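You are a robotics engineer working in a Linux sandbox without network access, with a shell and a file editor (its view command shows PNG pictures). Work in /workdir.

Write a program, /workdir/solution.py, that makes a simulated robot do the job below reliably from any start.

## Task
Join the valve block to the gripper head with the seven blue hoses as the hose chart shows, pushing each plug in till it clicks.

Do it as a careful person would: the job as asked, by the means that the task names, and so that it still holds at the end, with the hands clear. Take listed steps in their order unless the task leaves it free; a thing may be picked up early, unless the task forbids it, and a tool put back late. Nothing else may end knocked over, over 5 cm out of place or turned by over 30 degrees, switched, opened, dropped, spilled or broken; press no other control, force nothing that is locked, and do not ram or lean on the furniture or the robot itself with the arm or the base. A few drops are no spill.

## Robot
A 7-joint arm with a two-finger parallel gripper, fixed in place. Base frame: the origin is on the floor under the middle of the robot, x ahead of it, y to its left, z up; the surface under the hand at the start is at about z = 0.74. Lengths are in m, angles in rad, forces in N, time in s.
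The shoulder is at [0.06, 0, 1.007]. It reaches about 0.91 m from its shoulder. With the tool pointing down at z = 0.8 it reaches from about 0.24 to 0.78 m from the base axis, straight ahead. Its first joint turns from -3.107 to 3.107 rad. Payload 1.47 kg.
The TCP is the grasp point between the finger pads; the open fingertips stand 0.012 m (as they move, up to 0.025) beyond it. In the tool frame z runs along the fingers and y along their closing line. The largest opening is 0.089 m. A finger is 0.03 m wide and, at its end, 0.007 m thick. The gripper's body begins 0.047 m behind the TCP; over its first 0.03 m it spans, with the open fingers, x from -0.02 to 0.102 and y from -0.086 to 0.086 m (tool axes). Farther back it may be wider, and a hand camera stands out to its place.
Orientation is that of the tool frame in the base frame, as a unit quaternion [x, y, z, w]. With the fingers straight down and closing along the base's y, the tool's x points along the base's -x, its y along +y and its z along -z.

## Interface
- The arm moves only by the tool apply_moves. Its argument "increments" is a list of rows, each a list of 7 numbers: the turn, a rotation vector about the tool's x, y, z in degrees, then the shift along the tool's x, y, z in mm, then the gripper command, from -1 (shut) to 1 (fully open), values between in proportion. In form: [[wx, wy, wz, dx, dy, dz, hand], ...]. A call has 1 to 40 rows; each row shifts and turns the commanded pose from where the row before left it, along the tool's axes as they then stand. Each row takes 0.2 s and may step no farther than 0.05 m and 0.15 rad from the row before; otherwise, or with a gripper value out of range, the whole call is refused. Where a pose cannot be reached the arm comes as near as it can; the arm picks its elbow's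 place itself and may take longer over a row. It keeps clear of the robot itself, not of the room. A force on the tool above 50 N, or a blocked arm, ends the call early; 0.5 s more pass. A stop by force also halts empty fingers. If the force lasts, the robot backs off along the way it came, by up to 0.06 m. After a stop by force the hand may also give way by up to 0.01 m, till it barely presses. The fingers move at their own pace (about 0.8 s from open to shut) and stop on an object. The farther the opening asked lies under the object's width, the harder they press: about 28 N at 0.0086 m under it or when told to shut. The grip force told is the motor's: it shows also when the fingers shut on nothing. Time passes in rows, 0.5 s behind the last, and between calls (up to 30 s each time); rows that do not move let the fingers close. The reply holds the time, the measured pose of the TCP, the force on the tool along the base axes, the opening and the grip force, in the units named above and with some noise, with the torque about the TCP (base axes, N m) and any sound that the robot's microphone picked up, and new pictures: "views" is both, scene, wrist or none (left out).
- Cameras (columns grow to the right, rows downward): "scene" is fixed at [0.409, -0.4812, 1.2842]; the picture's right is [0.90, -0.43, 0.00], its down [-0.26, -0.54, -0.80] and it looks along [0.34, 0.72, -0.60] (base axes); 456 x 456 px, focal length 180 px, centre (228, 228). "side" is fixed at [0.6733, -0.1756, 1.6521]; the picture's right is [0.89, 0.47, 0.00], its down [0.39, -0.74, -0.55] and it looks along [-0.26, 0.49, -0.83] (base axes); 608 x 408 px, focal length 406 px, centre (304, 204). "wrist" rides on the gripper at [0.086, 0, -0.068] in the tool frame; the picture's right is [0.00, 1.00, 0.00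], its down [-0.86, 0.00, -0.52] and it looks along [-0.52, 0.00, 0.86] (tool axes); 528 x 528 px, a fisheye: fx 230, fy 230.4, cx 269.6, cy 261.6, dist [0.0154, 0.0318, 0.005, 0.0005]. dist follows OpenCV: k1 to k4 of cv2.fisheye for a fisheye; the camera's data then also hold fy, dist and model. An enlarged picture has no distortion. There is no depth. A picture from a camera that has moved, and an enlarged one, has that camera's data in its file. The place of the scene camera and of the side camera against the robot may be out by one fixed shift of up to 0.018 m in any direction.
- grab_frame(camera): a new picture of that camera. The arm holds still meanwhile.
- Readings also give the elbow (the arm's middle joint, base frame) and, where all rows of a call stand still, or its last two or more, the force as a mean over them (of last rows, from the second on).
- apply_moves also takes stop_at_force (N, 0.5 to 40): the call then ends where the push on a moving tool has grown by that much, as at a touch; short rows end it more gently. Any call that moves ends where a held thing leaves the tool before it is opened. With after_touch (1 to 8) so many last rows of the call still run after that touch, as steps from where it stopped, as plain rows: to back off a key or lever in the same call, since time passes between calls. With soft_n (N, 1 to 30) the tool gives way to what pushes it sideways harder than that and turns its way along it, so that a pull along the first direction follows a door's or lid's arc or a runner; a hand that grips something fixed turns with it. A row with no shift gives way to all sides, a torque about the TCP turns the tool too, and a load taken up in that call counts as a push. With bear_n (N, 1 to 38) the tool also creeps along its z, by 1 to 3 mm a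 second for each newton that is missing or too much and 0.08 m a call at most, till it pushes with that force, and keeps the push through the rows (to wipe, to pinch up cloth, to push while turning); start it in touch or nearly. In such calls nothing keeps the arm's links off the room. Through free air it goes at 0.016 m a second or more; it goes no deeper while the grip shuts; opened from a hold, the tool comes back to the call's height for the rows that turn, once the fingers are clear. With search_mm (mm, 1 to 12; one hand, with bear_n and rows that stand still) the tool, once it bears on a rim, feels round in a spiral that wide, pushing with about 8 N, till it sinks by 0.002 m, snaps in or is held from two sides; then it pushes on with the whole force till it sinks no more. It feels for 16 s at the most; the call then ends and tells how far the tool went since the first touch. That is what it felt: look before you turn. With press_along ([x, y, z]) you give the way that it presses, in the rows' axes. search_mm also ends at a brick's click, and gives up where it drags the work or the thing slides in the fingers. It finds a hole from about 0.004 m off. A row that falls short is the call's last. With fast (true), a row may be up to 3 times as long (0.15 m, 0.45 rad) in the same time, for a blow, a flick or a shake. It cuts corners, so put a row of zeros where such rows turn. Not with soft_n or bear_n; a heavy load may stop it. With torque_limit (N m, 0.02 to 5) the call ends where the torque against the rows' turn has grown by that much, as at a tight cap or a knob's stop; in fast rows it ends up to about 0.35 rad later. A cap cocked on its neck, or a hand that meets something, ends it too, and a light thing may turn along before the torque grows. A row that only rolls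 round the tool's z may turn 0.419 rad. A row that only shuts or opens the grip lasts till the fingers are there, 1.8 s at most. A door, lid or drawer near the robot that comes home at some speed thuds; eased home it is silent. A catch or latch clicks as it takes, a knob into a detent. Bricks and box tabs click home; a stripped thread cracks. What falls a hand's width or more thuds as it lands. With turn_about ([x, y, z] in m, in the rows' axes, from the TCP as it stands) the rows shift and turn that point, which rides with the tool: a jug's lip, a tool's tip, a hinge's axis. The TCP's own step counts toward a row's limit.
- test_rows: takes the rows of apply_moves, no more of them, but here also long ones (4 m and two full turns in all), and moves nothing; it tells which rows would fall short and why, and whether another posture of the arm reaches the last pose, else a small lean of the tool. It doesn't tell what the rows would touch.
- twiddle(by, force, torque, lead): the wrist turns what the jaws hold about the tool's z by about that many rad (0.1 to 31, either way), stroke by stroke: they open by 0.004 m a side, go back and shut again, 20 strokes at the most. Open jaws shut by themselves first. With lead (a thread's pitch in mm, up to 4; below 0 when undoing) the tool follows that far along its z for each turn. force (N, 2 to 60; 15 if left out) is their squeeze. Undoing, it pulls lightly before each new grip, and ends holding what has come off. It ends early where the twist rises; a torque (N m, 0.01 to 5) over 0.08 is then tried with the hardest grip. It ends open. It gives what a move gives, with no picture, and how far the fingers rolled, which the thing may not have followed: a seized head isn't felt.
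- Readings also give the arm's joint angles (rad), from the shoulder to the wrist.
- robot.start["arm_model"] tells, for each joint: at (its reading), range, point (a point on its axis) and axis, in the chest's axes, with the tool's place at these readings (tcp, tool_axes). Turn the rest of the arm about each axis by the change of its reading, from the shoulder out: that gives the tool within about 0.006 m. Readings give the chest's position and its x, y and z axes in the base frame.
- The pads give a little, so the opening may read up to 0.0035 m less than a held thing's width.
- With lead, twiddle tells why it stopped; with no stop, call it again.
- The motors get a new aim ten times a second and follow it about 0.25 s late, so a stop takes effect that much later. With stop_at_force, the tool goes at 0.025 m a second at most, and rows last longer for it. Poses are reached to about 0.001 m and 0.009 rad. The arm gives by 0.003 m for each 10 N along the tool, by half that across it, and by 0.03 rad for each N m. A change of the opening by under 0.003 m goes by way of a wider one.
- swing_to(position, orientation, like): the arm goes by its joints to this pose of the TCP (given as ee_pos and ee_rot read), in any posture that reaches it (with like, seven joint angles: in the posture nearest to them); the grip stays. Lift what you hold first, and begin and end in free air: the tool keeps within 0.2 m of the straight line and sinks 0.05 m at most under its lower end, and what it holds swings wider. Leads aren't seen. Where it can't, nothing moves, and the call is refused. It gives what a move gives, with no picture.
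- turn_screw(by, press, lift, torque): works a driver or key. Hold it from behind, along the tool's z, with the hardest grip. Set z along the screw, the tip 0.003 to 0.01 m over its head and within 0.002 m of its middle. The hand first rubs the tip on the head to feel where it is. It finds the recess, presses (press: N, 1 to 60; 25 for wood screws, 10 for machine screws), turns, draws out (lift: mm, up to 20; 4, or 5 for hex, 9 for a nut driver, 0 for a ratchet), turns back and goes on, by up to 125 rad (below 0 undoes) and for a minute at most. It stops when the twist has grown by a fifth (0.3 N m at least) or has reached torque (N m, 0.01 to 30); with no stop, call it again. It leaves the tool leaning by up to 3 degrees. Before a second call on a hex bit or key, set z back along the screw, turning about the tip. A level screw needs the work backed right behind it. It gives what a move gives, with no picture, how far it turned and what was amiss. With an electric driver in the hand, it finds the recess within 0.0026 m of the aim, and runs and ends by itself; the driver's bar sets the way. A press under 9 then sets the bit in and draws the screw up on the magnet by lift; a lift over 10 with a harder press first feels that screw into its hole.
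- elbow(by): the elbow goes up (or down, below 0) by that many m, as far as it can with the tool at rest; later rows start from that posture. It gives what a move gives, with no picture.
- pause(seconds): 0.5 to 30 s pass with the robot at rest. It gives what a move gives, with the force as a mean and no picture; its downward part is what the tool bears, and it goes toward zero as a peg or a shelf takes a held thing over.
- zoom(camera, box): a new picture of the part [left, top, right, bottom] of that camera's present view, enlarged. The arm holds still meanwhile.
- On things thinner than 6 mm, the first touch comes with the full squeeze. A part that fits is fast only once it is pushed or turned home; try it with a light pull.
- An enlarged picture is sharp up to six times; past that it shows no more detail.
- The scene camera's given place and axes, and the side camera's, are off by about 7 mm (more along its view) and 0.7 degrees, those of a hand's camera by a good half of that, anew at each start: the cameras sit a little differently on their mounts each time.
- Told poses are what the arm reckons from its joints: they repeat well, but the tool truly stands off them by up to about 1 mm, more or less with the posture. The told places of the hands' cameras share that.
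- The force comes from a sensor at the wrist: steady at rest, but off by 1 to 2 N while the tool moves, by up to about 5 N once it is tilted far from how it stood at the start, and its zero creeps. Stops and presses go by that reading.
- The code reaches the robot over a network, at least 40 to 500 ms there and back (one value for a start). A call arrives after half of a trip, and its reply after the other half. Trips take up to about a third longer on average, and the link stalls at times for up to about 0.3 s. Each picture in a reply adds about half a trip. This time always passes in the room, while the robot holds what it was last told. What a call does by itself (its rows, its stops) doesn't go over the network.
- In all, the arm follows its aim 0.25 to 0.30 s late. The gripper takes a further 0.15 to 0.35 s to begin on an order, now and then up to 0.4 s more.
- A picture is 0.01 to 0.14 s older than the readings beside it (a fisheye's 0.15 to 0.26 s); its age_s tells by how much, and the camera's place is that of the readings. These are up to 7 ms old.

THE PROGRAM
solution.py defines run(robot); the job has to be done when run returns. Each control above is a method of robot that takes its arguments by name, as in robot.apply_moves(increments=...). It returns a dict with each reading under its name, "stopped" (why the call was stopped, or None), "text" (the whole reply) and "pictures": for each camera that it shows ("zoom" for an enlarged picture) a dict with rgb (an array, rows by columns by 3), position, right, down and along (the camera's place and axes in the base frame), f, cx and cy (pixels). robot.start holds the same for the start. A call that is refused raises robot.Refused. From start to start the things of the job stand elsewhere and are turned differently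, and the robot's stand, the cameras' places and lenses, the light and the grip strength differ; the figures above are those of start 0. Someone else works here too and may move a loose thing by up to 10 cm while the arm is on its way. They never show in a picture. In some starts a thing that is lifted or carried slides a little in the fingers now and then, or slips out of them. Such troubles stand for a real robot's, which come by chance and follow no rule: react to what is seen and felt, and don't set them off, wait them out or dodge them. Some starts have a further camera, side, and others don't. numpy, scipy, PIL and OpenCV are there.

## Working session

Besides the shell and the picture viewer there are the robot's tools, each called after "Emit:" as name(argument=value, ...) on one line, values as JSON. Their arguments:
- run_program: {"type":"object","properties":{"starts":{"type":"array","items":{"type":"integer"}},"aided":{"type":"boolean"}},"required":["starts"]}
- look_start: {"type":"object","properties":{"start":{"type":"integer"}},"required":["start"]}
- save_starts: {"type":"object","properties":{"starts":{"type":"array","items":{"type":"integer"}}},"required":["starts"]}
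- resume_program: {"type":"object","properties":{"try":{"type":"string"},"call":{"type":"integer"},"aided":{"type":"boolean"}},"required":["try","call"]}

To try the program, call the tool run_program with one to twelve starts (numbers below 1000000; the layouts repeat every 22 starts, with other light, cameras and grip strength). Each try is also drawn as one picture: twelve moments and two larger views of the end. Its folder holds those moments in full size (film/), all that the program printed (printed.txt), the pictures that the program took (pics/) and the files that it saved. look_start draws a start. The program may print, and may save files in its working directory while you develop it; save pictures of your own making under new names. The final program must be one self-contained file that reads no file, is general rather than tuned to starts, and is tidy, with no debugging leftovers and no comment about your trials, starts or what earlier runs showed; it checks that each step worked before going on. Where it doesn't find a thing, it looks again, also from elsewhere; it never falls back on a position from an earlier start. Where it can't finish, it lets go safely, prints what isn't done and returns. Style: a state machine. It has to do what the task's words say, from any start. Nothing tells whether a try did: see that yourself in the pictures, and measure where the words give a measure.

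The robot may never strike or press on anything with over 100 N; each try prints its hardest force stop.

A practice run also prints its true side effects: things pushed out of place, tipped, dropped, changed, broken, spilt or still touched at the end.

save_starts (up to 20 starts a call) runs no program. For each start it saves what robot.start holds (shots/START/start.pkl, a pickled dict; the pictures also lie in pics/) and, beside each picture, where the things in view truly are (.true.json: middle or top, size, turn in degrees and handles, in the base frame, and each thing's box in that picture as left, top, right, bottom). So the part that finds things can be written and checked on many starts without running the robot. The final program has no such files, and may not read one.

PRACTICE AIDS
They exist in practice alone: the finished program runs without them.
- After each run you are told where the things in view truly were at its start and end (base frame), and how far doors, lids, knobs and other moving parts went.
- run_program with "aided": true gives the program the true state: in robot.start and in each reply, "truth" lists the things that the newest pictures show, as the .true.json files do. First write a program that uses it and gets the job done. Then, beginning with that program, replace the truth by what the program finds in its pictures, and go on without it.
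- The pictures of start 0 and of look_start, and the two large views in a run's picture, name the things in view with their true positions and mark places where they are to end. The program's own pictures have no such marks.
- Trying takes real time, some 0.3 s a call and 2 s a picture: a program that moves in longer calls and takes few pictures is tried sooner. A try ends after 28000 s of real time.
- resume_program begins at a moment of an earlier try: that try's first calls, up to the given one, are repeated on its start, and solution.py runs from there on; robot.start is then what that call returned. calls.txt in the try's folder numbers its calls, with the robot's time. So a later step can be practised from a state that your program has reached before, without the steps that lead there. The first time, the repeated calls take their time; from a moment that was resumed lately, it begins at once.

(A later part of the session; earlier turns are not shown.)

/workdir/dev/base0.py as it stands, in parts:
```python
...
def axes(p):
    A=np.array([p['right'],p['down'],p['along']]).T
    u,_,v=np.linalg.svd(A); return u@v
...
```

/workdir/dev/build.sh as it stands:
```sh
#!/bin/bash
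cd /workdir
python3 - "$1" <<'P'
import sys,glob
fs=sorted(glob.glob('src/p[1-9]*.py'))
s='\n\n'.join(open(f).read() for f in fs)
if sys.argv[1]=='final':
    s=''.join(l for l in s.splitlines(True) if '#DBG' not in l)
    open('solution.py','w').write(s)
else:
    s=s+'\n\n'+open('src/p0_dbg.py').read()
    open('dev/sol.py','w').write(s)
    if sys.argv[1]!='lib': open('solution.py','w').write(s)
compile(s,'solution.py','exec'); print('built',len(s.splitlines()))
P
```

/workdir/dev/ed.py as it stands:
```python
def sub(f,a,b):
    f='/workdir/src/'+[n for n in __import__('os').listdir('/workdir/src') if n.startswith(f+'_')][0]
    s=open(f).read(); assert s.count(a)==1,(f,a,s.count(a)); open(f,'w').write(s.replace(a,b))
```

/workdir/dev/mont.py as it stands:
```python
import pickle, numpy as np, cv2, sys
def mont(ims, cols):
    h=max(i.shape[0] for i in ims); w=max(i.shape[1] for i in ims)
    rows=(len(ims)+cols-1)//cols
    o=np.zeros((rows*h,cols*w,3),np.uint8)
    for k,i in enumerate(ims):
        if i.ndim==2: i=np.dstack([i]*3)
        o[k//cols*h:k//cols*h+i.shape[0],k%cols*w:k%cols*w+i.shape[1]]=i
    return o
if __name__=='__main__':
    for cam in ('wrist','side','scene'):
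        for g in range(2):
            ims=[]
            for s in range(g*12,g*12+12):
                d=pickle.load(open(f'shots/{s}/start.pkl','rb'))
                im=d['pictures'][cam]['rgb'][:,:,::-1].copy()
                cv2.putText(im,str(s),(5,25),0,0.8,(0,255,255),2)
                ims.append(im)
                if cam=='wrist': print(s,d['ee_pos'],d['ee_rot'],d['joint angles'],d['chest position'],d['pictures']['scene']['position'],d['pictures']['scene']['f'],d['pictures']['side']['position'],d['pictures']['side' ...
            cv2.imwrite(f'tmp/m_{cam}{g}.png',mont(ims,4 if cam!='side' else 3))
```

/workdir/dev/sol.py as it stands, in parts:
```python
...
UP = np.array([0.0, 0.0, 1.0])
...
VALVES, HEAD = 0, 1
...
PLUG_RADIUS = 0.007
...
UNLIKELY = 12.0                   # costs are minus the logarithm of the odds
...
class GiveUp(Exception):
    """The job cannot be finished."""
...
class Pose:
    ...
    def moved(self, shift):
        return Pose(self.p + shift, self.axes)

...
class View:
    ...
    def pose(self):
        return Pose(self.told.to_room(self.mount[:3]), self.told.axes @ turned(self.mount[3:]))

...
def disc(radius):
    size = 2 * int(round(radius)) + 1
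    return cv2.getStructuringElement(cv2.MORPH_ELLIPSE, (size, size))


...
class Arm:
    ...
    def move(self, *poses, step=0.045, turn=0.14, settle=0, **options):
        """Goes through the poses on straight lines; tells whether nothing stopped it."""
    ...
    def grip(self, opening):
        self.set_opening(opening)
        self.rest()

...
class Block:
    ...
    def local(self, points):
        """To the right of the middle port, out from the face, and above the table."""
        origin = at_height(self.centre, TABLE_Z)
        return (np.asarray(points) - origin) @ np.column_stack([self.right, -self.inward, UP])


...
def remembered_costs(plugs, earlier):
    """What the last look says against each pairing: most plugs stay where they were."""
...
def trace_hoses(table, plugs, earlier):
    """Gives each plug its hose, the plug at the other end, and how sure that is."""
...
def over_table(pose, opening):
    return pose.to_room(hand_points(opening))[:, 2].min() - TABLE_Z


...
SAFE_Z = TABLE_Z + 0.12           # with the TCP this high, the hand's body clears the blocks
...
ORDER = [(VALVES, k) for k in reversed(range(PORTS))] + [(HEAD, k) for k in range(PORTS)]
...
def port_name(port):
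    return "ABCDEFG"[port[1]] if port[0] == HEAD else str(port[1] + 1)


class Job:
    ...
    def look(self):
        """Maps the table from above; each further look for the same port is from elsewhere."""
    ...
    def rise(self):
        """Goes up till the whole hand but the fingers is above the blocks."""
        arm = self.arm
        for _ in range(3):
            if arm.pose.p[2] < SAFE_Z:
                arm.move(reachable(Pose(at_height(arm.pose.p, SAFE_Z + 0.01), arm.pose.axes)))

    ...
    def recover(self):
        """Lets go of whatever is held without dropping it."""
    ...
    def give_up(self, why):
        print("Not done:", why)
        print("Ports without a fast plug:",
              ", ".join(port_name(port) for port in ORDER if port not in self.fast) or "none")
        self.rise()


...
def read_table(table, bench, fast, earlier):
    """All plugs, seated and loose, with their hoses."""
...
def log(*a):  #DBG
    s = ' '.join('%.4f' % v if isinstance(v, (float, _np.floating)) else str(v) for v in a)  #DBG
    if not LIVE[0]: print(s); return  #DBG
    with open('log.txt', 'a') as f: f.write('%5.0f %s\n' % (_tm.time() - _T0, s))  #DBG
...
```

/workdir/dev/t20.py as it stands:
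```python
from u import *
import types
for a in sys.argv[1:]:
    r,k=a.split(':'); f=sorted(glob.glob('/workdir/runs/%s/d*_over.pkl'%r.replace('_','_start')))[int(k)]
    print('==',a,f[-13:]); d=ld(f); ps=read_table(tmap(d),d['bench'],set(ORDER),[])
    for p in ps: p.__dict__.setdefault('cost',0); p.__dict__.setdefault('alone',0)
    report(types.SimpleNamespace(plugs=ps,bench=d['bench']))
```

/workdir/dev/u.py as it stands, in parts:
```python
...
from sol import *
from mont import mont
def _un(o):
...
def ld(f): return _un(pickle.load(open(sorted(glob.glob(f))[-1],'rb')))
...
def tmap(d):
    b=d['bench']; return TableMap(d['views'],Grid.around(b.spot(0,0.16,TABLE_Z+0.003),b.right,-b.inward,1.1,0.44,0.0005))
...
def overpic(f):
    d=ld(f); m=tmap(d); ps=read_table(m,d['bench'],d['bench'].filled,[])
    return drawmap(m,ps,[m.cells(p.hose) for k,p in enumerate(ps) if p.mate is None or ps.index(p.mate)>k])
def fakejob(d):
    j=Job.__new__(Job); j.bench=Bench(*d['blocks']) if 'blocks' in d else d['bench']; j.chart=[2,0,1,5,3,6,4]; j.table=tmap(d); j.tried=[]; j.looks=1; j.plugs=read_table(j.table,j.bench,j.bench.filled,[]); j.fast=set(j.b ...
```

```bash
cd /workdir/dev && python3 - <<'P'
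from ed import sub
sub('p5','''def trace_hoses(table, plugs, earlier):
    """Gives each plug its hose, the plug at the other end, and how sure that is."""''','''def trace_hoses(table, plugs, expected):
    """Gives each plug its hose, the plug at the other end, and how sure that is.  expected holds
    the pairings' costs as they were known before this look."""''')
sub('p5','costs + remembered_costs(plugs, earlier))','costs + expected)')
sub('p9','def read_table(table, bench, fast, earlier):','def read_table(table, bench, chart, fast, earlier):')
sub('p9','''    trace_hoses(table, plugs, earlier)
''','''    # Finished hoses were traced before they were plugged in; only the last check leaves that aside.
    joins = [{(VALVES, valve), (HEAD, head)} for valve, head in enumerate(chart)] if loose else []
    finished = np.array([[{a.port, b.port} in joins for a in plugs] for b in plugs])
    trace_hoses(table, plugs, remembered_costs(plugs, earlier) - 0.5 * UNLIKELY * finished)
''')
sub('p9','read_table(self.table, bench, self.fast, self.plugs)','read_table(self.table, bench, self.chart, self.fast, self.plugs)')
sub('p9','''        arm.move(pose.moved(0.012 * UP))
        for height''','''        arm.move(pose.moved(0.012 * UP), stop_at_force=8)
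        for height''')
sub('p9','0.008 * pose.axes[:, 2]), step=0.02)','0.008 * pose.axes[:, 2]), stop_at_force=8)')
sub('p9','''    def recover(self):
        """Lets go of whatever is held without dropping it."""
        arm = self.arm
        if self.chart is None:
            raise GiveUp("the blocks and the chart could not be studied")
        if arm.hand == -1 and arm.width > 0.0015:
            height = over_table(arm.pose, 2 * PLUG_RADIUS)
            if height > 0.01:
                if self.held is not None and arm.width > 0.0115:
                    return self.lay_down
                arm.move(arm.pose.moved((0.005 - height) * UP), stop_at_force=3)
            arm.grip(arm.width + 0.008)
        self.held = None
        if self.bench.local(arm.pose.p)[1] < 0.1 and arm.pose.p[2] < SAFE_Z:
            arm.move(arm.pose.moved(0.02 * UP - 0.005 * self.bench.inward))
        return self.look
''','''    def recover(self):
        """Empties the hand and starts from a fresh look."""
        arm = self.arm
        if self.chart is None:
            return self.find_blocks
        if self.held is not None and arm.hand == -1 and arm.width > 0.0115 and self.height() > 0.01:
            return self.lay_down
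        self.let_go()
        return self.look

    def height(self):
        return over_table(self.arm.pose, 2 * PLUG_RADIUS)

    def let_go(self):
        """Lowers whatever is held till it rests, and opens the fingers."""
        arm = self.arm
        self.held = None
        if arm.hand == -1 and arm.width > 0.0015:
            if self.height() > 0.01:
                arm.move(arm.pose.moved((0.005 - self.height()) * UP), stop_at_force=3)
            arm.grip(arm.width + 0.008)
        if arm.pose.p[2] < SAFE_Z and self.bench.local(arm.pose.p)[1] < 0.1:
            arm.move(arm.pose.moved(0.02 * UP - 0.005 * self.bench.inward))
''')
sub('p9','''              ", ".join(port_name(port) for port in ORDER if port not in self.fast) or "none")
        self.rise()
''','''              ", ".join(port_name(port) for port in ORDER if port not in self.fast) or "none")
        self.let_go()
        self.rise()
''')
sub('p9','''    state = job.find_blocks
    state = resume''','''    state, setbacks = job.find_blocks, 0
    state = resume''')
sub('p9','''        except Trouble as trouble:
            print("Trying anew:", trouble)
            log('TROUBLE', trouble)  #DBG
            state = job.recover
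        except GiveUp as why:
            state = job.give_up(why)
''','''        except (Trouble, robot.Refused, *BAD_PICTURE) as trouble:
            print("Trying anew:", trouble)
            log('TROUBLE', trouble, '' if isinstance(trouble, Trouble) else __import__('traceback').format_exc())  #DBG
            setbacks += 1
            state = job.recover if setbacks < MOST_SETBACKS else job.give_up("too many steps went wrong")
        except GiveUp as why:
            state = job.give_up(why)
''')
sub('p9','''ON_RIM = 0.0105 ''','''MOST_SETBACKS = 80                # in the whole job
BAD_PICTURE = (ValueError, IndexError, QhullError)    # what a fit raises when nothing shows
ON_RIM = 0.0105 ''')
sub('p1','from scipy.spatial import ConvexHull, cKDTree','from scipy.spatial import ConvexHull, QhullError, cKDTree')
P
sed -i "s/read_table(m,d\['bench'\],d\['bench'\].filled/read_table(m,d['bench'],CH,d['bench'].filled/; s/read_table(j.table,j.bench,j.bench.filled/read_table(j.table,j.bench,CH,j.bench.filled/; s/^from mont import mont/from mont import mont\nCH=[2,0,1,5,3,6,4]/" u.py
sed -i "s/d\['bench'\],set(ORDER)/d['bench'],CH,set(ORDER)/" t20.py
./build.sh dev; python3 -c "
import scipy,sys; print(scipy.__version__, sys.version)
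from scipy.spatial import QhullError"; cat t14.py
```

```text
built 2098
1.16.1 3.13.15 (main, Aug  5 2026, 12:25:43) [GCC 15.3.0]
from u import *
# t14.py run:idx ... -> what choose does
for a in sys.argv[1:]:
    r,k=a.split(':'); f=sorted(glob.glob('/workdir/runs/%s/d*_over.pkl'%r.replace('_','_start')))[int(k)]
    print('=====',a); j=fakejob(ld(f)); t=time.time(); s=j.choose(); b=j.bench
    print(s.__name__,'%.1fs'%(time.time()-t),end=' ')
    if s.__name__.startswith('shift'):
        g=j.grip; held=in_hand(g.pose,g.plug); t=time.time()
        p=resting_place(b,j.clutter,j.plug,held,g.pose.twist(),b.filled if j.plug is j.wanted else b.filled|{j.port},[g.plug.centre])
        print('grip at',b.local(g.pose.p),g.width,'d %.3f'%held.p[0],'->',p and b.local(p.centre),p and round(np.degrees(wrap(p.yaw-b.yaw))),'%.1fs'%(time.time()-t),end='')
    print()
```

```bash
cd /workdir/dev && cat > t21.py <<'P'
from u import *
import io,contextlib
# replay looks in sequence; print wrong pairings among seated plugs and the sureness of the wanted plug
for r in sys.argv[1:]:
    ps=[]; out=[]
    for k,f in enumerate(sorted(glob.glob('/workdir/runs/%s/d*_over.pkl'%r.replace('_','_start')))[:44]):
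        d=ld(f); b=d['bench']
        if len(b.filled)<6: continue
        with contextlib.redirect_stdout(io.StringIO()): ps=read_table(tmap(d),b,CH,set(ORDER),ps)
        bad=[port_name(p.port) for p in ps if p.port and p.port[0]==0 and (1,CH[p.port[1]]) in b.filled and (not p.mate or p.mate.port!=(1,CH[p.port[1]]))]
        n=len(b.filled)
        w=[p for p in ps if 7<=n<14 and p.port==(0,CH.index(n-7))]
        out.append('%d:%s%s'%(n,'%.0f'%w[0].sure+('' if w[0].mate and not w[0].mate.port else '?') if w else '-','!'+''.join(bad) if bad else ''))
    print(r,*out,flush=True)
P
(time python3 t21.py 018_63 013_4 > ../tmp/o1.txt 2>&1 &  python3 t21.py 014_28 016_15 014_41 > ../tmp/o2.txt 2>&1; wait) ; cat ../tmp/o1.txt ../tmp/o2.txt
```

```text
018_63 7:16 7:19 7:22 8:25 8:20 9:15 10:35 11:36 11:39 12:18 12:18 12:18 12:18 12:18 12:17 12:18 12:18 12:18 12:18 12:18 12:18 12:18 12:18 12:18 12:18 12:18 12:18 12:18 12:18 12:18 12:17!5
013_4 6:- 7:21 7:11 8:28 9:32 10:15 10:14 11:36!21 12:32 13:23 14:-
014_28 6:- 7:37 7:32 7:24 7:29 7:19 7:8 8:21 9:34 9:27 9:36 10:7 10:36 11:24 11:22 12:26 12:20 13:19 14:-
016_15 7:28 7:34 7:24 7:26 7:17 7:26 7:12 7:18 7:23 7:22 7:23 7:23 7:23 7:22 7:22 7:19 7:19 7:16 8:28 9:28 10:31 10:17 10:14 11:29 11:22 11:23 11:28 11:28 11:28 11:8 11:2 11:34 12:24
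014_41 6:- 7:35 8:39 9:17 10:39 11:26 12:18 12:23 13:27 14:-
real	1m22.476s
user	1m10.500s
sys	0m8.321s
```

```bash
cd /workdir/dev && python3 - <<'P'
from ed import sub
sub('p9','''self.arm.force @ f.axes)  #DBG
    def draw_out''','''self.arm.force @ f.axes)  #DBG
    def draw_out''')
P
./build.sh final; cd ..; python3 -m pyflakes solution.py 2>&1 | head; python3 -m pycodestyle --max-line-length=120 solution.py 2>&1 | head -5
python3 - <<'P'
import ast,re
s=open('/workdir/solution.py').read(); t=ast.parse(s)
names=set()
for n in ast.walk(t):
    if isinstance(n,(ast.FunctionDef,ast.ClassDef)): names.add(n.name)
    if isinstance(n,ast.Name) and isinstance(n.ctx,ast.Store): names.add(n.id)
    if isinstance(n,ast.Attribute) and isinstance(n.ctx,ast.Store): names.add(n.attr)
    if isinstance(n,ast.alias): names.add(n.asname or n.name)
    if isinstance(n,ast.arg): names.add(n.arg)
print([n for n in names if len(re.findall(r'\b%s\b'%n,s))<2])
for f in ast.walk(t):
    if isinstance(f,ast.FunctionDef):
        st={n.id for n in ast.walk(f) if isinstance(n,ast.Name) and isinstance(n.ctx,ast.Store)}|{a.arg for a in f.args.args}|{h.name for h in ast.walk(f) if isinstance(h,ast.ExceptHandler) and h.name}
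        ld={n.id for n in ast.walk(f) if isinstance(n,ast.Name) and isinstance(n.ctx,ast.Load)}
        if st-ld-{'_','self'}: print(f.name,st-ld)
print(max(map(len,s.splitlines())), sum(len(l)>110 for l in s.splitlines()), re.findall(r'\n\n\n\n',s), len(re.findall(r'\n\n\n ',s)))
P
dev/build.sh dev
```

```text
built 2021
python3.13: No module named pyflakes
python3.13: No module named pycodestyle
['disc', 'run']
swing {'why'}
112 1 [] 0
built 2098
```

```bash
cd /workdir/dev && python3 - <<'P'
from ed import sub
sub('p1','''def disc(radius):
    size = 2 * int(round(radius)) + 1
    return cv2.getStructuringElement(cv2.MORPH_ELLIPSE, (size, size))


''','')
sub('p1','''        except self.robot.Refused as why:
            log('swing refused', why)  #DBG''','''        except self.robot.Refused:
            log('swing refused', __import__('sys').exc_info()[1])  #DBG''')
P
./build.sh dev
```

```text
built 2093
```

Emit:
run_program(starts=[45,46,50,52,54,55,57,58,60,61,85,86])

```text
start 45: the program ran to its end; ended at 760 s after 542 calls; force stops 0; side effects: none; picture: runs/019_start45/film.png
truly, at the start (base frame, m): blue air hose middle [0.257, -0.263, 0.743]; hose plug middle [0.441, -0.06, 0.747], turned -42.0 degrees; hose plug middle [0.073, -0.465, 0.747], turned 138.0 degrees; blue air hose middle [0.403, -0.159, 0.743]; hose plug middle [0.589, 0.042, 0.747], turned -43.0 degrees; hose plug middle [0.216, -0.358, 0.747], turned 137.0 degrees; blue air hose middle [0.293, -0.327, 0.743]; hose plug middle [0.477, -0.125, 0.747], turned -42.0 degrees; hose plug middle [0.108, -0.528, 0.747], turned 138.0 degrees; blue air hose middle [0.577, -0.263, 0.743]; hose plug middle [0.756, -0.056, 0.747], turned -41.0 degrees; hose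 plug middle [0.397, -0.468, 0.747], turned 139.0 degrees; blue air hose middle [0.4, -0.257, 0.743]; hose plug middle [0.572, -0.044, 0.747], turned -39.0 degrees; hose plug middle [0.228, -0.469, 0.747], turned 141.0 degrees; blue air hose middle [0.483, -0.317, 0.744]
truly, at the end (base frame, m): blue air hose middle [0.338, -0.356, 0.762]; hose plug middle [0.526, -0.349, 0.788], turned -135.0 degrees; hose plug middle [0.342, -0.533, 0.788], turned -135.0 degrees; blue air hose middle [0.447, -0.254, 0.763]; hose plug middle [0.639, -0.235, 0.788], turned -135.0 degrees; hose plug middle [0.427, -0.448, 0.788], turned -135.0 degrees; blue air hose middle [0.347, -0.38, 0.765]; hose plug middle [0.554, -0.32, 0.788], turned -135.0 degrees; hose plug middle [0.285, -0.589, 0.788], turned -135.0 degrees; blue air hose middle [0.49, -0.269, 0.76]; hose plug middle [0.695, -0.179, 0.788], turned -135.0 degrees; hose plug middle [0.399, -0.476, 0.788], turned -135.0 degrees; blue air hose middle [0.392, -0.311, 0.76]; hose plug middle [0.582, -0.292, 0.788], turned -135.0 degrees; hose plug middle [0.37, -0.504, 0.788], turned -135.0 degrees; blue air hose middle [0.476, -0.226, 0.759]
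Chart: 1-C, 2-A, 3-B, 4-F, 5-D, 6-G, 7-E
All seven hoses are joined as the chart shows; every plug held a light pull.

start 46: the program ran to its end; ended at 708 s after 548 calls; force stops 0; side effects: none; picture: runs/019_start46/film.png
truly, at the start (base frame, m): blue air hose middle [0.247, -0.263, 0.743]; hose plug middle [0.436, -0.066, 0.747], turned -44.0 degrees; hose plug middle [0.053, -0.456, 0.747], turned 135.0 degrees; blue air hose middle [0.347, -0.19, 0.743]; hose plug middle [0.518, 0.023, 0.747], turned -38.0 degrees; hose plug middle [0.177, -0.404, 0.747], turned 144.0 degrees; blue air hose middle [0.293, -0.319, 0.743]; hose plug middle [0.478, -0.118, 0.747], turned -43.0 degrees; hose plug middle [0.106, -0.519, 0.747], turned 137.0 degrees; blue air hose middle [0.386, -0.273, 0.743]; hose plug middle [0.569, -0.07, 0.747], turned -42.0 degrees; hose plug middle [0.201, -0.475, 0.747], turned 138.0 degrees; blue air hose middle [0.348, -0.356, 0.743]; hose plug middle [0.538, -0.159, 0.747], turned -44.0 degrees; hose plug middle [0.158, -0.552, 0.747], turned 136.0 degrees; blue air hose middle [0.501, -0.302, 0.744]
truly, at the end (base frame, m): blue air hose middle [0.407, -0.295, 0.764]; hose plug middle [0.603, -0.271, 0.788], turned -135.0 degrees; hose plug middle [0.391, -0.483, 0.788], turned -135.0 degrees; blue air hose middle [0.362, -0.341, 0.763]; hose plug middle [0.547, -0.328, 0.788], turned -135.0 degrees; hose plug middle [0.335, -0.54, 0.788], turned -135.0 degrees; blue air hose middle [0.307, -0.387, 0.76]; hose plug middle [0.49, -0.384, 0.788], turned -135.0 degrees; hose plug middle [0.306, -0.568, 0.788], turned -135.0 degrees; blue air hose middle [0.435, -0.271, 0.759]; hose plug middle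 [0.632, -0.243, 0.788], turned -135.0 degrees; hose plug middle [0.42, -0.455, 0.788], turned -135.0 degrees; blue air hose middle [0.316, -0.418, 0.761]; hose plug middle [0.519, -0.356, 0.788], turned -135.0 degrees; hose plug middle [0.25, -0.625, 0.788], turned -134.0 degrees; blue air hose middle [0.454, -0.304, 0.763]
Chart: 1-C, 2-A, 3-B, 4-F, 5-D, 6-G, 7-E
All seven hoses are joined as the chart shows; every plug held a light pull.

start 50: the program ran to its end; ended at 1147 s after 701 calls; force stops 0; side effects: none; picture: runs/019_start50/film.png
truly, at the start (base frame, m): blue air hose middle [0.521, 0.064, 0.743]; hose plug middle [0.291, 0.212, 0.747], turned 53.0 degrees; hose plug middle [0.754, -0.078, 0.747], turned -122.0 degrees; blue air hose middle [0.333, 0.254, 0.745]; hose plug middle [0.183, 0.482, 0.747], turned 37.0 degrees; hose plug middle [0.509, 0.048, 0.747], turned -130.0 degrees; blue air hose middle [0.51, 0.116, 0.745]; hose plug middle [0.46, 0.105, 0.747], turned -123.0 degrees; hose plug middle [0.682, -0.057, 0.747], turned -140.0 degrees; blue air hose middle [0.359, 0.248, 0.744]; hose plug middle [0.145, 0.416, 0.747], turned 49.0 degrees; hose plug middle [0.587, 0.097, 0.747], turned -125.0 degrees; blue air hose middle [0.577, 0.23, 0.743]; hose plug middle [0.412, 0.444, 0.747], turned 50.0 degrees; hose plug middle [0.742, 0.012, 0.747], turned -142.0 degrees; blue air hose middle [0.469, 0.35, 0.744]
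truly, at the end (base frame, m): blue air hose middle [0.554, 0.172, 0.774]; hose plug middle [0.497, 0.377, 0.788], turned -45.0 degrees; hose plug middle [0.766, 0.108, 0.788], turned -44.0 degrees; blue air hose middle [0.405, 0.297, 0.765]; hose plug middle [0.384, 0.49, 0.788], turned 135.0 degrees; hose plug middle [0.596, 0.278, 0.788], turned 135.0 degrees; blue air hose middle [0.531, 0.167, 0.764]; hose plug middle [0.526, 0.349, 0.788], turned -45.0 degrees; hose plug middle [0.71, 0.165, 0.788], turned 135.0 degrees; blue air hose middle [0.521, 0.222, 0.779]; hose plug middle [0.441, 0.434, 0.788], turned -45.0 degrees; hose plug middle [0.738, 0.137, 0.788], turned -46.0 degrees; blue air hose middle [0.503, 0.206, 0.76]; hose plug middle [0.469, 0.405, 0.788], turned 135.0 degrees; hose plug middle [0.681, 0.193, 0.788], turned 136.0 degrees; blue air hose middle [0.442, 0.31, 0.768]
Chart: 1-C, 2-A, 3-B, 4-F, 5-D, 6-G, 7-E
Trying anew: the fingers met something
All seven hoses are joined as the chart shows; every plug held a light pull.

start 52: the program ran to its end; ended at 833 s after 659 calls; force stops 0; side effects: none; picture: runs/019_start52/film.png
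truly, at the start (base frame, m): blue air hose middle [0.275, 0.225, 0.743]; hose plug middle [0.08, 0.418, 0.747], turned 45.0 degrees; hose plug middle [0.468, 0.032, 0.747], turned -135.0 degrees; blue air hose middle [0.25, 0.305, 0.743]; hose plug middle [0.048, 0.489, 0.747], turned 47.0 degrees; hose plug middle [0.451, 0.119, 0.747], turned -133.0 degrees; blue air hose middle [0.336, 0.289, 0.743]; hose plug middle [0.136, 0.476, 0.747], turned 47.0 degrees; hose plug middle [0.535, 0.101, 0.747], turned -133.0 degrees; blue air hose middle [0.23, 0.494, 0.744]; hose plug middle [0.084, 0.721, 0.747], turned 39.0 degrees; hose plug middle [0.395, 0.284, 0.747], turned -127.0 degrees; blue air hose middle [0.301, 0.345, 0.743]; hose plug middle [0.097, 0.528, 0.747], turned 48.0 degrees; hose plug middle [0.504, 0.163, 0.747], turned -132.0 degrees; blue air hose middle [0.256, 0.493, 0.743]
truly, at the end (base frame, m): blue air hose middle [0.39, 0.304, 0.76]; hose plug middle [0.384, 0.49, 0.788], turned -45.0 degrees; hose plug middle [0.568, 0.306, 0.788], turned -45.0 degrees; blue air hose middle [0.416, 0.312, 0.768]; hose plug middle [0.356, 0.518, 0.788], turned -45.0 degrees; hose plug middle [0.625, 0.25, 0.788], turned -45.0 degrees; blue air hose middle [0.384, 0.365, 0.773]; hose plug middle [0.299, 0.575, 0.788], turned -45.0 degrees; hose plug middle [0.596, 0.278, 0.788], turned -46.0 degrees; blue air hose middle [0.321, 0.423, 0.758]; hose plug middle [0.271, 0.603, 0.788], turned -45.0 degrees; hose plug middle [0.483, 0.391, 0.788], turned -45.0 degrees; blue air hose middle [0.353, 0.351, 0.76]; hose plug middle [0.328, 0.547, 0.788], turned -45.0 degrees; hose plug middle [0.54, 0.335, 0.788], turned -45.0 degrees; blue air hose middle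 [0.26, 0.444, 0.76]
Chart: 1-C, 2-A, 3-B, 4-F, 5-D, 6-G, 7-E
All seven hoses are joined as the chart shows; every plug held a light pull.

start 54: the program ran to its end; ended at 793 s after 595 calls; force stops 0; side effects: none; picture: runs/019_start54/film.png
truly, at the start (base frame, m): blue air hose middle [0.309, 0.315, 0.743]; hose plug middle [0.296, 0.588, 0.747], turned 3.0 degrees; hose plug middle [0.32, 0.042, 0.747], turned -177.0 degrees; blue air hose middle [0.362, 0.333, 0.743]; hose plug middle [0.362, 0.607, 0.747], turned 0.0 degrees; hose plug middle [0.36, 0.06, 0.747], turned 180.0 degrees; blue air hose middle [0.457, 0.177, 0.745]; hose plug middle [0.384, 0.44, 0.747], turned 14.0 degrees; hose plug middle [0.516, -0.09, 0.747], turned -166.0 degrees; blue air hose middle [0.408, 0.28, 0.743]; hose plug middle [0.402, 0.55, 0.747], turned 13.0 degrees; hose plug middle [0.419, 0.009, 0.747], turned -169.0 degrees; blue air hose middle [0.442, 0.197, 0.743]; hose plug middle [0.446, 0.466, 0.747], turned 13.0 degrees; hose plug middle [0.443, -0.072, 0.747], turned -170.0 degrees; blue air hose middle [0.47, 0.267, 0.745]
truly, at the end (base frame, m): blue air hose middle [0.464, 0.176, 0.768]; hose plug middle [0.568, 0.365, 0.788], turned -90.0 degrees; hose plug middle [0.568, -0.015, 0.788], turned -90.0 degrees; blue air hose middle [0.48, 0.355, 0.772]; hose plug middle [0.568, 0.565, 0.788], turned -90.0 degrees; hose plug middle [0.568, 0.145, 0.788], turned -90.0 degrees; blue air hose middle [0.441, 0.188, 0.759]; hose plug middle [0.568, 0.325, 0.788], turned -90.0 degrees; hose plug middle [0.568, 0.065, 0.788], turned -90.0 degrees; blue air hose middle [0.45, 0.245, 0.76]; hose plug middle [0.568, 0.405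, 0.788], turned -90.0 degrees; hose plug middle [0.568, 0.105, 0.788], turned -90.0 degrees; blue air hose middle [0.481, 0.235, 0.768]; hose plug middle [0.568, 0.445, 0.788], turned -90.0 degrees; hose plug middle [0.568, 0.025, 0.788], turned -90.0 degrees; blue air hose middle [0.449, 0.335, 0.759]
Chart: 1-C, 2-A, 3-B, 4-F, 5-D, 6-G, 7-E
All seven hoses are joined as the chart shows; every plug held a light pull.

start 55: the program ran to its end; ended at 992 s after 609 calls; force stops 0; side effects: none; picture: runs/019_start55/film.png
truly, at the start (base frame, m): blue air hose middle [0.399, -0.064, 0.743]; hose plug middle [0.394, 0.209, 0.747], turned 1.0 degrees; hose plug middle [0.403, -0.338, 0.747], turned -179.0 degrees; blue air hose middle [0.455, 0.019, 0.743]; hose plug middle [0.458, 0.292, 0.747], turned -1.0 degrees; hose plug middle [0.45, -0.255, 0.747], turned 179.0 degrees; blue air hose middle [0.592, -0.193, 0.744]; hose plug middle [0.633, 0.077, 0.747], turned -6.0 degrees; hose plug middle [0.544, -0.461, 0.747], turned 171.0 degrees; blue air hose middle [0.508, 0.015, 0.743]; hose plug middle [0.505, 0.289, 0.747], turned 0.0 degrees; hose plug middle [0.512, -0.258, 0.747], turned -177.0 degrees; blue air hose middle [0.499, -0.081, 0.743]; hose plug middle [0.493, 0.192, 0.747], turned 1.0 degrees; hose plug middle [0.504, -0.354, 0.747], turned -178.0 degrees; blue air hose middle [0.65, -0.014, 0.743]
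truly, at the end (base frame, m): blue air hose middle [0.54, -0.154, 0.761]; hose plug middle [0.668, -0.025, 0.788], turned -90.0 degrees; hose plug middle [0.668, -0.285, 0.788], turned -90.0 degrees; blue air hose middle [0.547, -0.095, 0.762]; hose plug middle [0.668, 0.055, 0.788], turned -90.0 degrees; hose plug middle [0.668, -0.245, 0.788], turned -90.0 degrees; blue air hose middle [0.571, -0.174, 0.761]; hose plug middle [0.668, 0.015, 0.788], turned -90.0 degrees; hose plug middle [0.668, -0.365, 0.788], turned -89.0 degrees; blue air hose middle [0.579, -0.113, 0.767]; hose plug middle [0.668, 0.095, 0.788], turned -90.0 degrees; hose plug middle [0.668, -0.325, 0.788], turned -90.0 degrees; blue air hose middle [0.547, -0.018, 0.761]; hose plug middle [0.668, 0.135, 0.788], turned -90.0 degrees; hose plug middle [0.668, -0.165, 0.788], turned -90.0 degrees; blue air hose middle [0.586, 0.006, 0.761]
Chart: 1-C, 2-A, 3-B, 4-F, 5-D, 6-G, 7-E
All seven hoses are joined as the chart shows; every plug held a light pull.

start 57: the program ran to its end; ended at 900 s after 607 calls; force stops 0; side effects: none; picture: runs/019_start57/film.png
truly, at the start (base frame, m): blue air hose middle [0.328, 0.175, 0.743]; hose plug middle [0.129, 0.363, 0.747], turned 46.0 degrees; hose plug middle [0.525, -0.014, 0.747], turned -134.0 degrees; blue air hose middle [0.295, 0.35, 0.743]; hose plug middle [0.141, 0.576, 0.747], turned 34.0 degrees; hose plug middle [0.445, 0.121, 0.747], turned -148.0 degrees; blue air hose middle [0.31, 0.257, 0.743]; hose plug middle [0.097, 0.43, 0.747], turned 51.0 degrees; hose plug middle [0.521, 0.083, 0.747], turned -129.0 degrees; blue air hose middle [0.332, 0.388, 0.743]; hose plug middle [0.169, 0.606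, 0.747], turned 40.0 degrees; hose plug middle [0.496, 0.169, 0.747], turned -143.0 degrees; blue air hose middle [0.442, 0.389, 0.744]; hose plug middle [0.254, 0.587, 0.747], turned 44.0 degrees; hose plug middle [0.619, 0.181, 0.747], turned -138.0 degrees; blue air hose middle [0.428, 0.309, 0.744]
truly, at the end (base frame, m): blue air hose middle [0.456, 0.237, 0.761]; hose plug middle [0.455, 0.42, 0.788], turned -45.0 degrees; hose plug middle [0.639, 0.236, 0.788], turned -45.0 degrees; blue air hose middle [0.358, 0.344, 0.762]; hose plug middle [0.342, 0.533, 0.788], turned -45.0 degrees; hose plug middle [0.554, 0.32, 0.788], turned -45.0 degrees; blue air hose middle [0.418, 0.284, 0.762]; hose plug middle [0.398, 0.476, 0.788], turned -45.0 degrees; hose plug middle [0.611, 0.264, 0.788], turned -45.0 degrees; blue air hose middle [0.337, 0.367, 0.76]; hose plug middle [0.314, 0.561, 0.788], turned -45.0 degrees; hose plug middle [0.526, 0.349, 0.788], turned -45.0 degrees; blue air hose middle [0.377, 0.384, 0.761]; hose plug middle [0.285, 0.589, 0.788], turned 135.0 degrees; hose plug middle [0.582, 0.292, 0.788], turned 134.0 degrees; blue air hose middle [0.49, 0.257, 0.761]
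Chart: 1-C, 2-A, 3-B, 4-F, 5-D, 6-G, 7-E
Trying anew: there is no room for the fingers
All seven hoses are joined as the chart shows; every plug held a light pull.

start 58: the program ran to its end; ended at 837 s after 533 calls; force stops 0; side effects: none; picture: runs/019_start58/film.png
truly, at the start (base frame, m): blue air hose middle [0.419, -0.081, 0.743]; hose plug middle [0.42, 0.192, 0.747], turned 0.0 degrees; hose plug middle [0.417, -0.355, 0.747], turned 180.0 degrees; blue air hose middle [0.45, 0.059, 0.743]; hose plug middle [0.457, 0.332, 0.747], turned -2.0 degrees; hose plug middle [0.441, -0.214, 0.747], turned 178.0 degrees; blue air hose middle [0.48, -0.112, 0.743]; hose plug middle [0.475, 0.161, 0.747], turned 1.0 degrees; hose plug middle [0.484, -0.386, 0.747], turned -179.0 degrees; blue air hose middle [0.512, 0.039, 0.743]; hose plug middle [0.508, 0.313, 0.747], turned 1.0 degrees; hose plug middle [0.515, -0.234, 0.747], turned -179.0 degrees; blue air hose middle [0.539, -0.057, 0.743]; hose plug middle [0.539, 0.216, 0.747], turned 0.0 degrees; hose plug middle [0.538, -0.331, 0.747], turned -179.0 degrees; blue air hose middle [0.607, 0.006, 0.743]
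truly, at the end (base frame, m): blue air hose middle [0.551, -0.127, 0.764]; hose plug middle [0.668, 0.025, 0.788], turned -90.0 degrees; hose plug middle [0.668, -0.235, 0.788], turned -90.0 degrees; blue air hose middle [0.546, 0.036, 0.763]; hose plug middle [0.668, 0.185, 0.788], turned -90.0 degrees; hose plug middle [0.668, -0.115, 0.788], turned -90.0 degrees; blue air hose middle [0.563, -0.124, 0.767]; hose plug middle [0.668, 0.065, 0.788], turned -90.0 degrees; hose plug middle [0.668, -0.315, 0.788], turned -90.0 degrees; blue air hose middle [0.581, 0.056, 0.77]; hose plug middle [0.668, 0.265, 0.788], turned -90.0 degrees; hose plug middle [0.668, -0.155, 0.788], turned -90.0 degrees; blue air hose middle [0.549, -0.055, 0.758]; hose plug middle [0.668, 0.105, 0.788], turned -90.0 degrees; hose plug middle [0.668, -0.195, 0.788], turned -90.0 degrees; blue air hose middle [0.548, 0.078, 0.758]
Chart: 1-C, 2-A, 3-B, 4-F, 5-D, 6-G, 7-E
All seven hoses are joined as the chart shows; every plug held a light pull.

start 60: the program ran to its end; ended at 1227 s after 779 calls; force stops 0; side effects: none; picture: runs/019_start60/film.png
truly, at the start (base frame, m): blue air hose middle [0.349, 0.166, 0.743]; hose plug middle [0.161, 0.364, 0.747], turned 43.0 degrees; hose plug middle [0.536, -0.034, 0.747], turned -137.0 degrees; blue air hose middle [0.312, 0.238, 0.743]; hose plug middle [0.119, 0.432, 0.747], turned 45.0 degrees; hose plug middle [0.504, 0.043, 0.747], turned -135.0 degrees; blue air hose middle [0.472, 0.156, 0.743]; hose plug middle [0.264, 0.334, 0.747], turned 49.0 degrees; hose plug middle [0.678, -0.024, 0.747], turned -131.0 degrees; blue air hose middle [0.427, 0.321, 0.743]; hose plug middle [0.279, 0.549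, 0.747], turned 43.0 degrees; hose plug middle [0.57, 0.088, 0.747], turned -147.0 degrees; blue air hose middle [0.541, 0.266, 0.744]; hose plug middle [0.374, 0.479, 0.747], turned 47.0 degrees; hose plug middle [0.694, 0.039, 0.747], turned -143.0 degrees; blue air hose middle [0.452, 0.389, 0.745]
truly, at the end (base frame, m): blue air hose middle [0.472, 0.242, 0.764]; hose plug middle [0.434, 0.441, 0.788], turned -45.0 degrees; hose plug middle [0.646, 0.229, 0.788], turned -45.0 degrees; blue air hose middle [0.518, 0.209, 0.768]; hose plug middle [0.462, 0.412, 0.788], turned -45.0 degrees; hose plug middle [0.731, 0.144, 0.788], turned -44.0 degrees; blue air hose middle [0.5, 0.196, 0.759]; hose plug middle [0.49, 0.384, 0.788], turned -45.0 degrees; hose plug middle [0.674, 0.2, 0.788], turned -45.0 degrees; blue air hose middle [0.385, 0.344, 0.758]; hose plug middle [0.349, 0.526, 0.788], turned -45.0 degrees; hose plug middle [0.561, 0.313, 0.788], turned -45.0 degrees; blue air hose middle [0.493, 0.259, 0.765]; hose plug middle [0.406, 0.469, 0.788], turned -45.0 degrees; hose plug middle [0.703, 0.172, 0.788], turned -44.0 degrees; blue air hose middle [0.416, 0.315, 0.764]
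Chart: 1-C, 2-A, 3-B, 4-F, 5-D, 6-G, 7-E
Trying anew: the arm was stopped on its way
Trying anew: the fingers met something
Trying anew: the fingers met something
All seven hoses are joined as the chart shows; every plug held a light pull.

start 61: the program ran to its end; ended at 737 s after 555 calls; force stops 0; side effects: none; picture: runs/019_start61/film.png
truly, at the start (base frame, m): blue air hose middle [0.367, 0.206, 0.743]; hose plug middle [0.17, 0.396, 0.747], turned 46.0 degrees; hose plug middle [0.562, 0.014, 0.747], turned -134.0 degrees; blue air hose middle [0.331, 0.297, 0.743]; hose plug middle [0.135, 0.488, 0.747], turned 45.0 degrees; hose plug middle [0.525, 0.105, 0.747], turned -134.0 degrees; blue air hose middle [0.431, 0.246, 0.744]; hose plug middle [0.234, 0.436, 0.747], turned 46.0 degrees; hose plug middle [0.629, 0.059, 0.747], turned -140.0 degrees; blue air hose middle [0.407, 0.388, 0.744]; hose plug middle [0.244, 0.608, 0.747], turned 36.0 degrees; hose plug middle [0.567, 0.167, 0.747], turned -141.0 degrees; blue air hose middle [0.581, 0.29, 0.743]; hose plug middle [0.413, 0.506, 0.747], turned 38.0 degrees; hose plug middle [0.749, 0.074, 0.747], turned -142.0 degrees; blue air hose middle [0.404, 0.332, 0.744]
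truly, at the end (base frame, m): blue air hose middle [0.526, 0.237, 0.761]; hose plug middle [0.526, 0.42, 0.788], turned -45.0 degrees; hose plug middle [0.71, 0.236, 0.788], turned -45.0 degrees; blue air hose middle [0.525, 0.294, 0.775]; hose plug middle [0.441, 0.504, 0.788], turned -45.0 degrees; hose plug middle [0.738, 0.207, 0.788], turned -45.0 degrees; blue air hose middle [0.408, 0.365, 0.761]; hose plug middle [0.384, 0.561, 0.788], turned -45.0 degrees; hose plug middle [0.596, 0.349, 0.788], turned -45.0 degrees; blue air hose middle [0.444, 0.38, 0.766]; hose plug middle [0.356, 0.589, 0.788], turned -45.0 degrees; hose plug middle [0.653, 0.292, 0.788], turned -44.0 degrees; blue air hose middle [0.56, 0.244, 0.759]; hose plug middle [0.497, 0.448, 0.788], turned -45.0 degrees; hose plug middle [0.766, 0.179, 0.788], turned -44.0 degrees; blue air hose middle [0.434, 0.341, 0.759]
Chart: 1-C, 2-A, 3-B, 4-F, 5-D, 6-G, 7-E
All seven hoses are joined as the chart shows; every plug held a light pull.

start 85: the program ran to its end; ended at 997 s after 734 calls; force stops 0; side effects: none; picture: runs/019_start85/film.png
truly, at the start (base frame, m): blue air hose middle [0.31, 0.223, 0.743]; hose plug middle [0.114, 0.414, 0.747], turned 45.0 degrees; hose plug middle [0.504, 0.03, 0.747], turned -135.0 degrees; blue air hose middle [0.204, 0.302, 0.743]; hose plug middle [0.015, 0.5, 0.747], turned 44.0 degrees; hose plug middle [0.392, 0.104, 0.747], turned -136.0 degrees; blue air hose middle [0.425, 0.219, 0.744]; hose plug middle [0.22, 0.39, 0.747], turned 35.0 degrees; hose plug middle [0.663, 0.088, 0.747], turned -123.0 degrees; blue air hose middle [0.31, 0.441, 0.746]; hose plug middle [0.156, 0.639, 0.747], turned 47.0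 degrees; hose plug middle [0.272, 0.226, 0.75], turned 123.0 degrees; blue air hose middle [0.348, 0.202, 0.734]; hose plug middle [0.184, 0.219, 0.619], turned -156.0 degrees; hose plug middle [0.535, 0.051, 0.747], turned -146.0 degrees; blue air hose middle [0.31, 0.408, 0.743]
truly, at the end (base frame, m): blue air hose middle [0.372, 0.356, 0.763]; hose plug middle [0.363, 0.511, 0.788], turned -45.0 degrees; hose plug middle [0.575, 0.299, 0.788], turned -45.0 degrees; blue air hose middle [0.451, 0.281, 0.764]; hose plug middle [0.391, 0.483, 0.788], turned -45.0 degrees; hose plug middle [0.66, 0.214, 0.788], turned -44.0 degrees; blue air hose middle [0.458, 0.264, 0.76]; hose plug middle [0.42, 0.455, 0.788], turned -45.0 degrees; hose plug middle [0.604, 0.271, 0.788], turned -45.0 degrees; blue air hose middle [0.34, 0.413, 0.765]; hose plug middle [0.25, 0.625, 0.788], turned -45.0 degrees; hose plug middle [0.547, 0.328, 0.788], turned -46.0 degrees; blue air hose middle [0.378, 0.383, 0.771]; hose plug middle [0.307, 0.568, 0.788], turned 135.0 degrees; hose plug middle [0.519, 0.356, 0.788], turned 134.0 degrees; blue air hose middle [0.297, 0.407, 0.758]
Chart: 1-C, 2-A, 3-B, 4-F, 5-D, 6-G, 7-E
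Trying anew: the fingers met something
All seven hoses are joined as the chart shows; every plug held a light pull.

start 86: the program ran to its end; ended at 927 s after 590 calls; force stops 0; side effects: none; picture: runs/019_start86/film.png
truly, at the start (base frame, m): blue air hose middle [0.289, -0.299, 0.743]; hose plug middle [0.451, -0.085, 0.747], turned -54.0 degrees; hose plug middle [0.122, -0.515, 0.747], turned 141.0 degrees; blue air hose middle [0.395, -0.167, 0.745]; hose plug middle [0.59, 0.017, 0.747], turned -34.0 degrees; hose plug middle [0.2, -0.35, 0.747], turned 155.0 degrees; blue air hose middle [0.334, -0.361, 0.745]; hose plug middle [0.276, -0.168, 0.746], turned 70.0 degrees; hose plug middle [0.214, -0.588, 0.747], turned 149.0 degrees; blue air hose middle [0.481, -0.124, 0.744]; hose plug middle [0.63, 0.103, 0.747], turned -44.0 degrees; hose plug middle [0.328, -0.347, 0.747], turned 134.0 degrees; blue air hose middle [0.4, -0.245, 0.743]; hose plug middle [0.574, -0.033, 0.747], turned -37.0 degrees; hose plug middle [0.222, -0.452, 0.747], turned 140.0 degrees; blue air hose middle [0.533, -0.283, 0.743]
truly, at the end (base frame, m): blue air hose middle [0.378, -0.315, 0.761]; hose plug middle [0.561, -0.313, 0.788], turned -135.0 degrees; hose plug middle [0.377, -0.497, 0.788], turned -135.0 degrees; blue air hose middle [0.428, -0.274, 0.761]; hose plug middle [0.618, -0.257, 0.788], turned -135.0 degrees; hose plug middle [0.406, -0.469, 0.788], turned -135.0 degrees; blue air hose middle [0.385, -0.352, 0.762]; hose plug middle [0.589, -0.285, 0.788], turned -135.0 degrees; hose plug middle [0.321, -0.554, 0.788], turned -135.0 degrees; blue air hose middle [0.521, -0.226, 0.77]; hose plug middle [0.731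, -0.144, 0.788], turned -135.0 degrees; hose plug middle [0.434, -0.441, 0.788], turned -135.0 degrees; blue air hose middle [0.435, -0.314, 0.767]; hose plug middle [0.646, -0.228, 0.788], turned -135.0 degrees; hose plug middle [0.349, -0.525, 0.788], turned -135.0 degrees; blue air hose middle [0.508, -0.216, 0.763]
Chart: 1-C, 2-A, 3-B, 4-F, 5-D, 6-G, 7-E
Trying anew: the fingers met something
All seven hoses are joined as the chart shows; every plug held a light pull.
```

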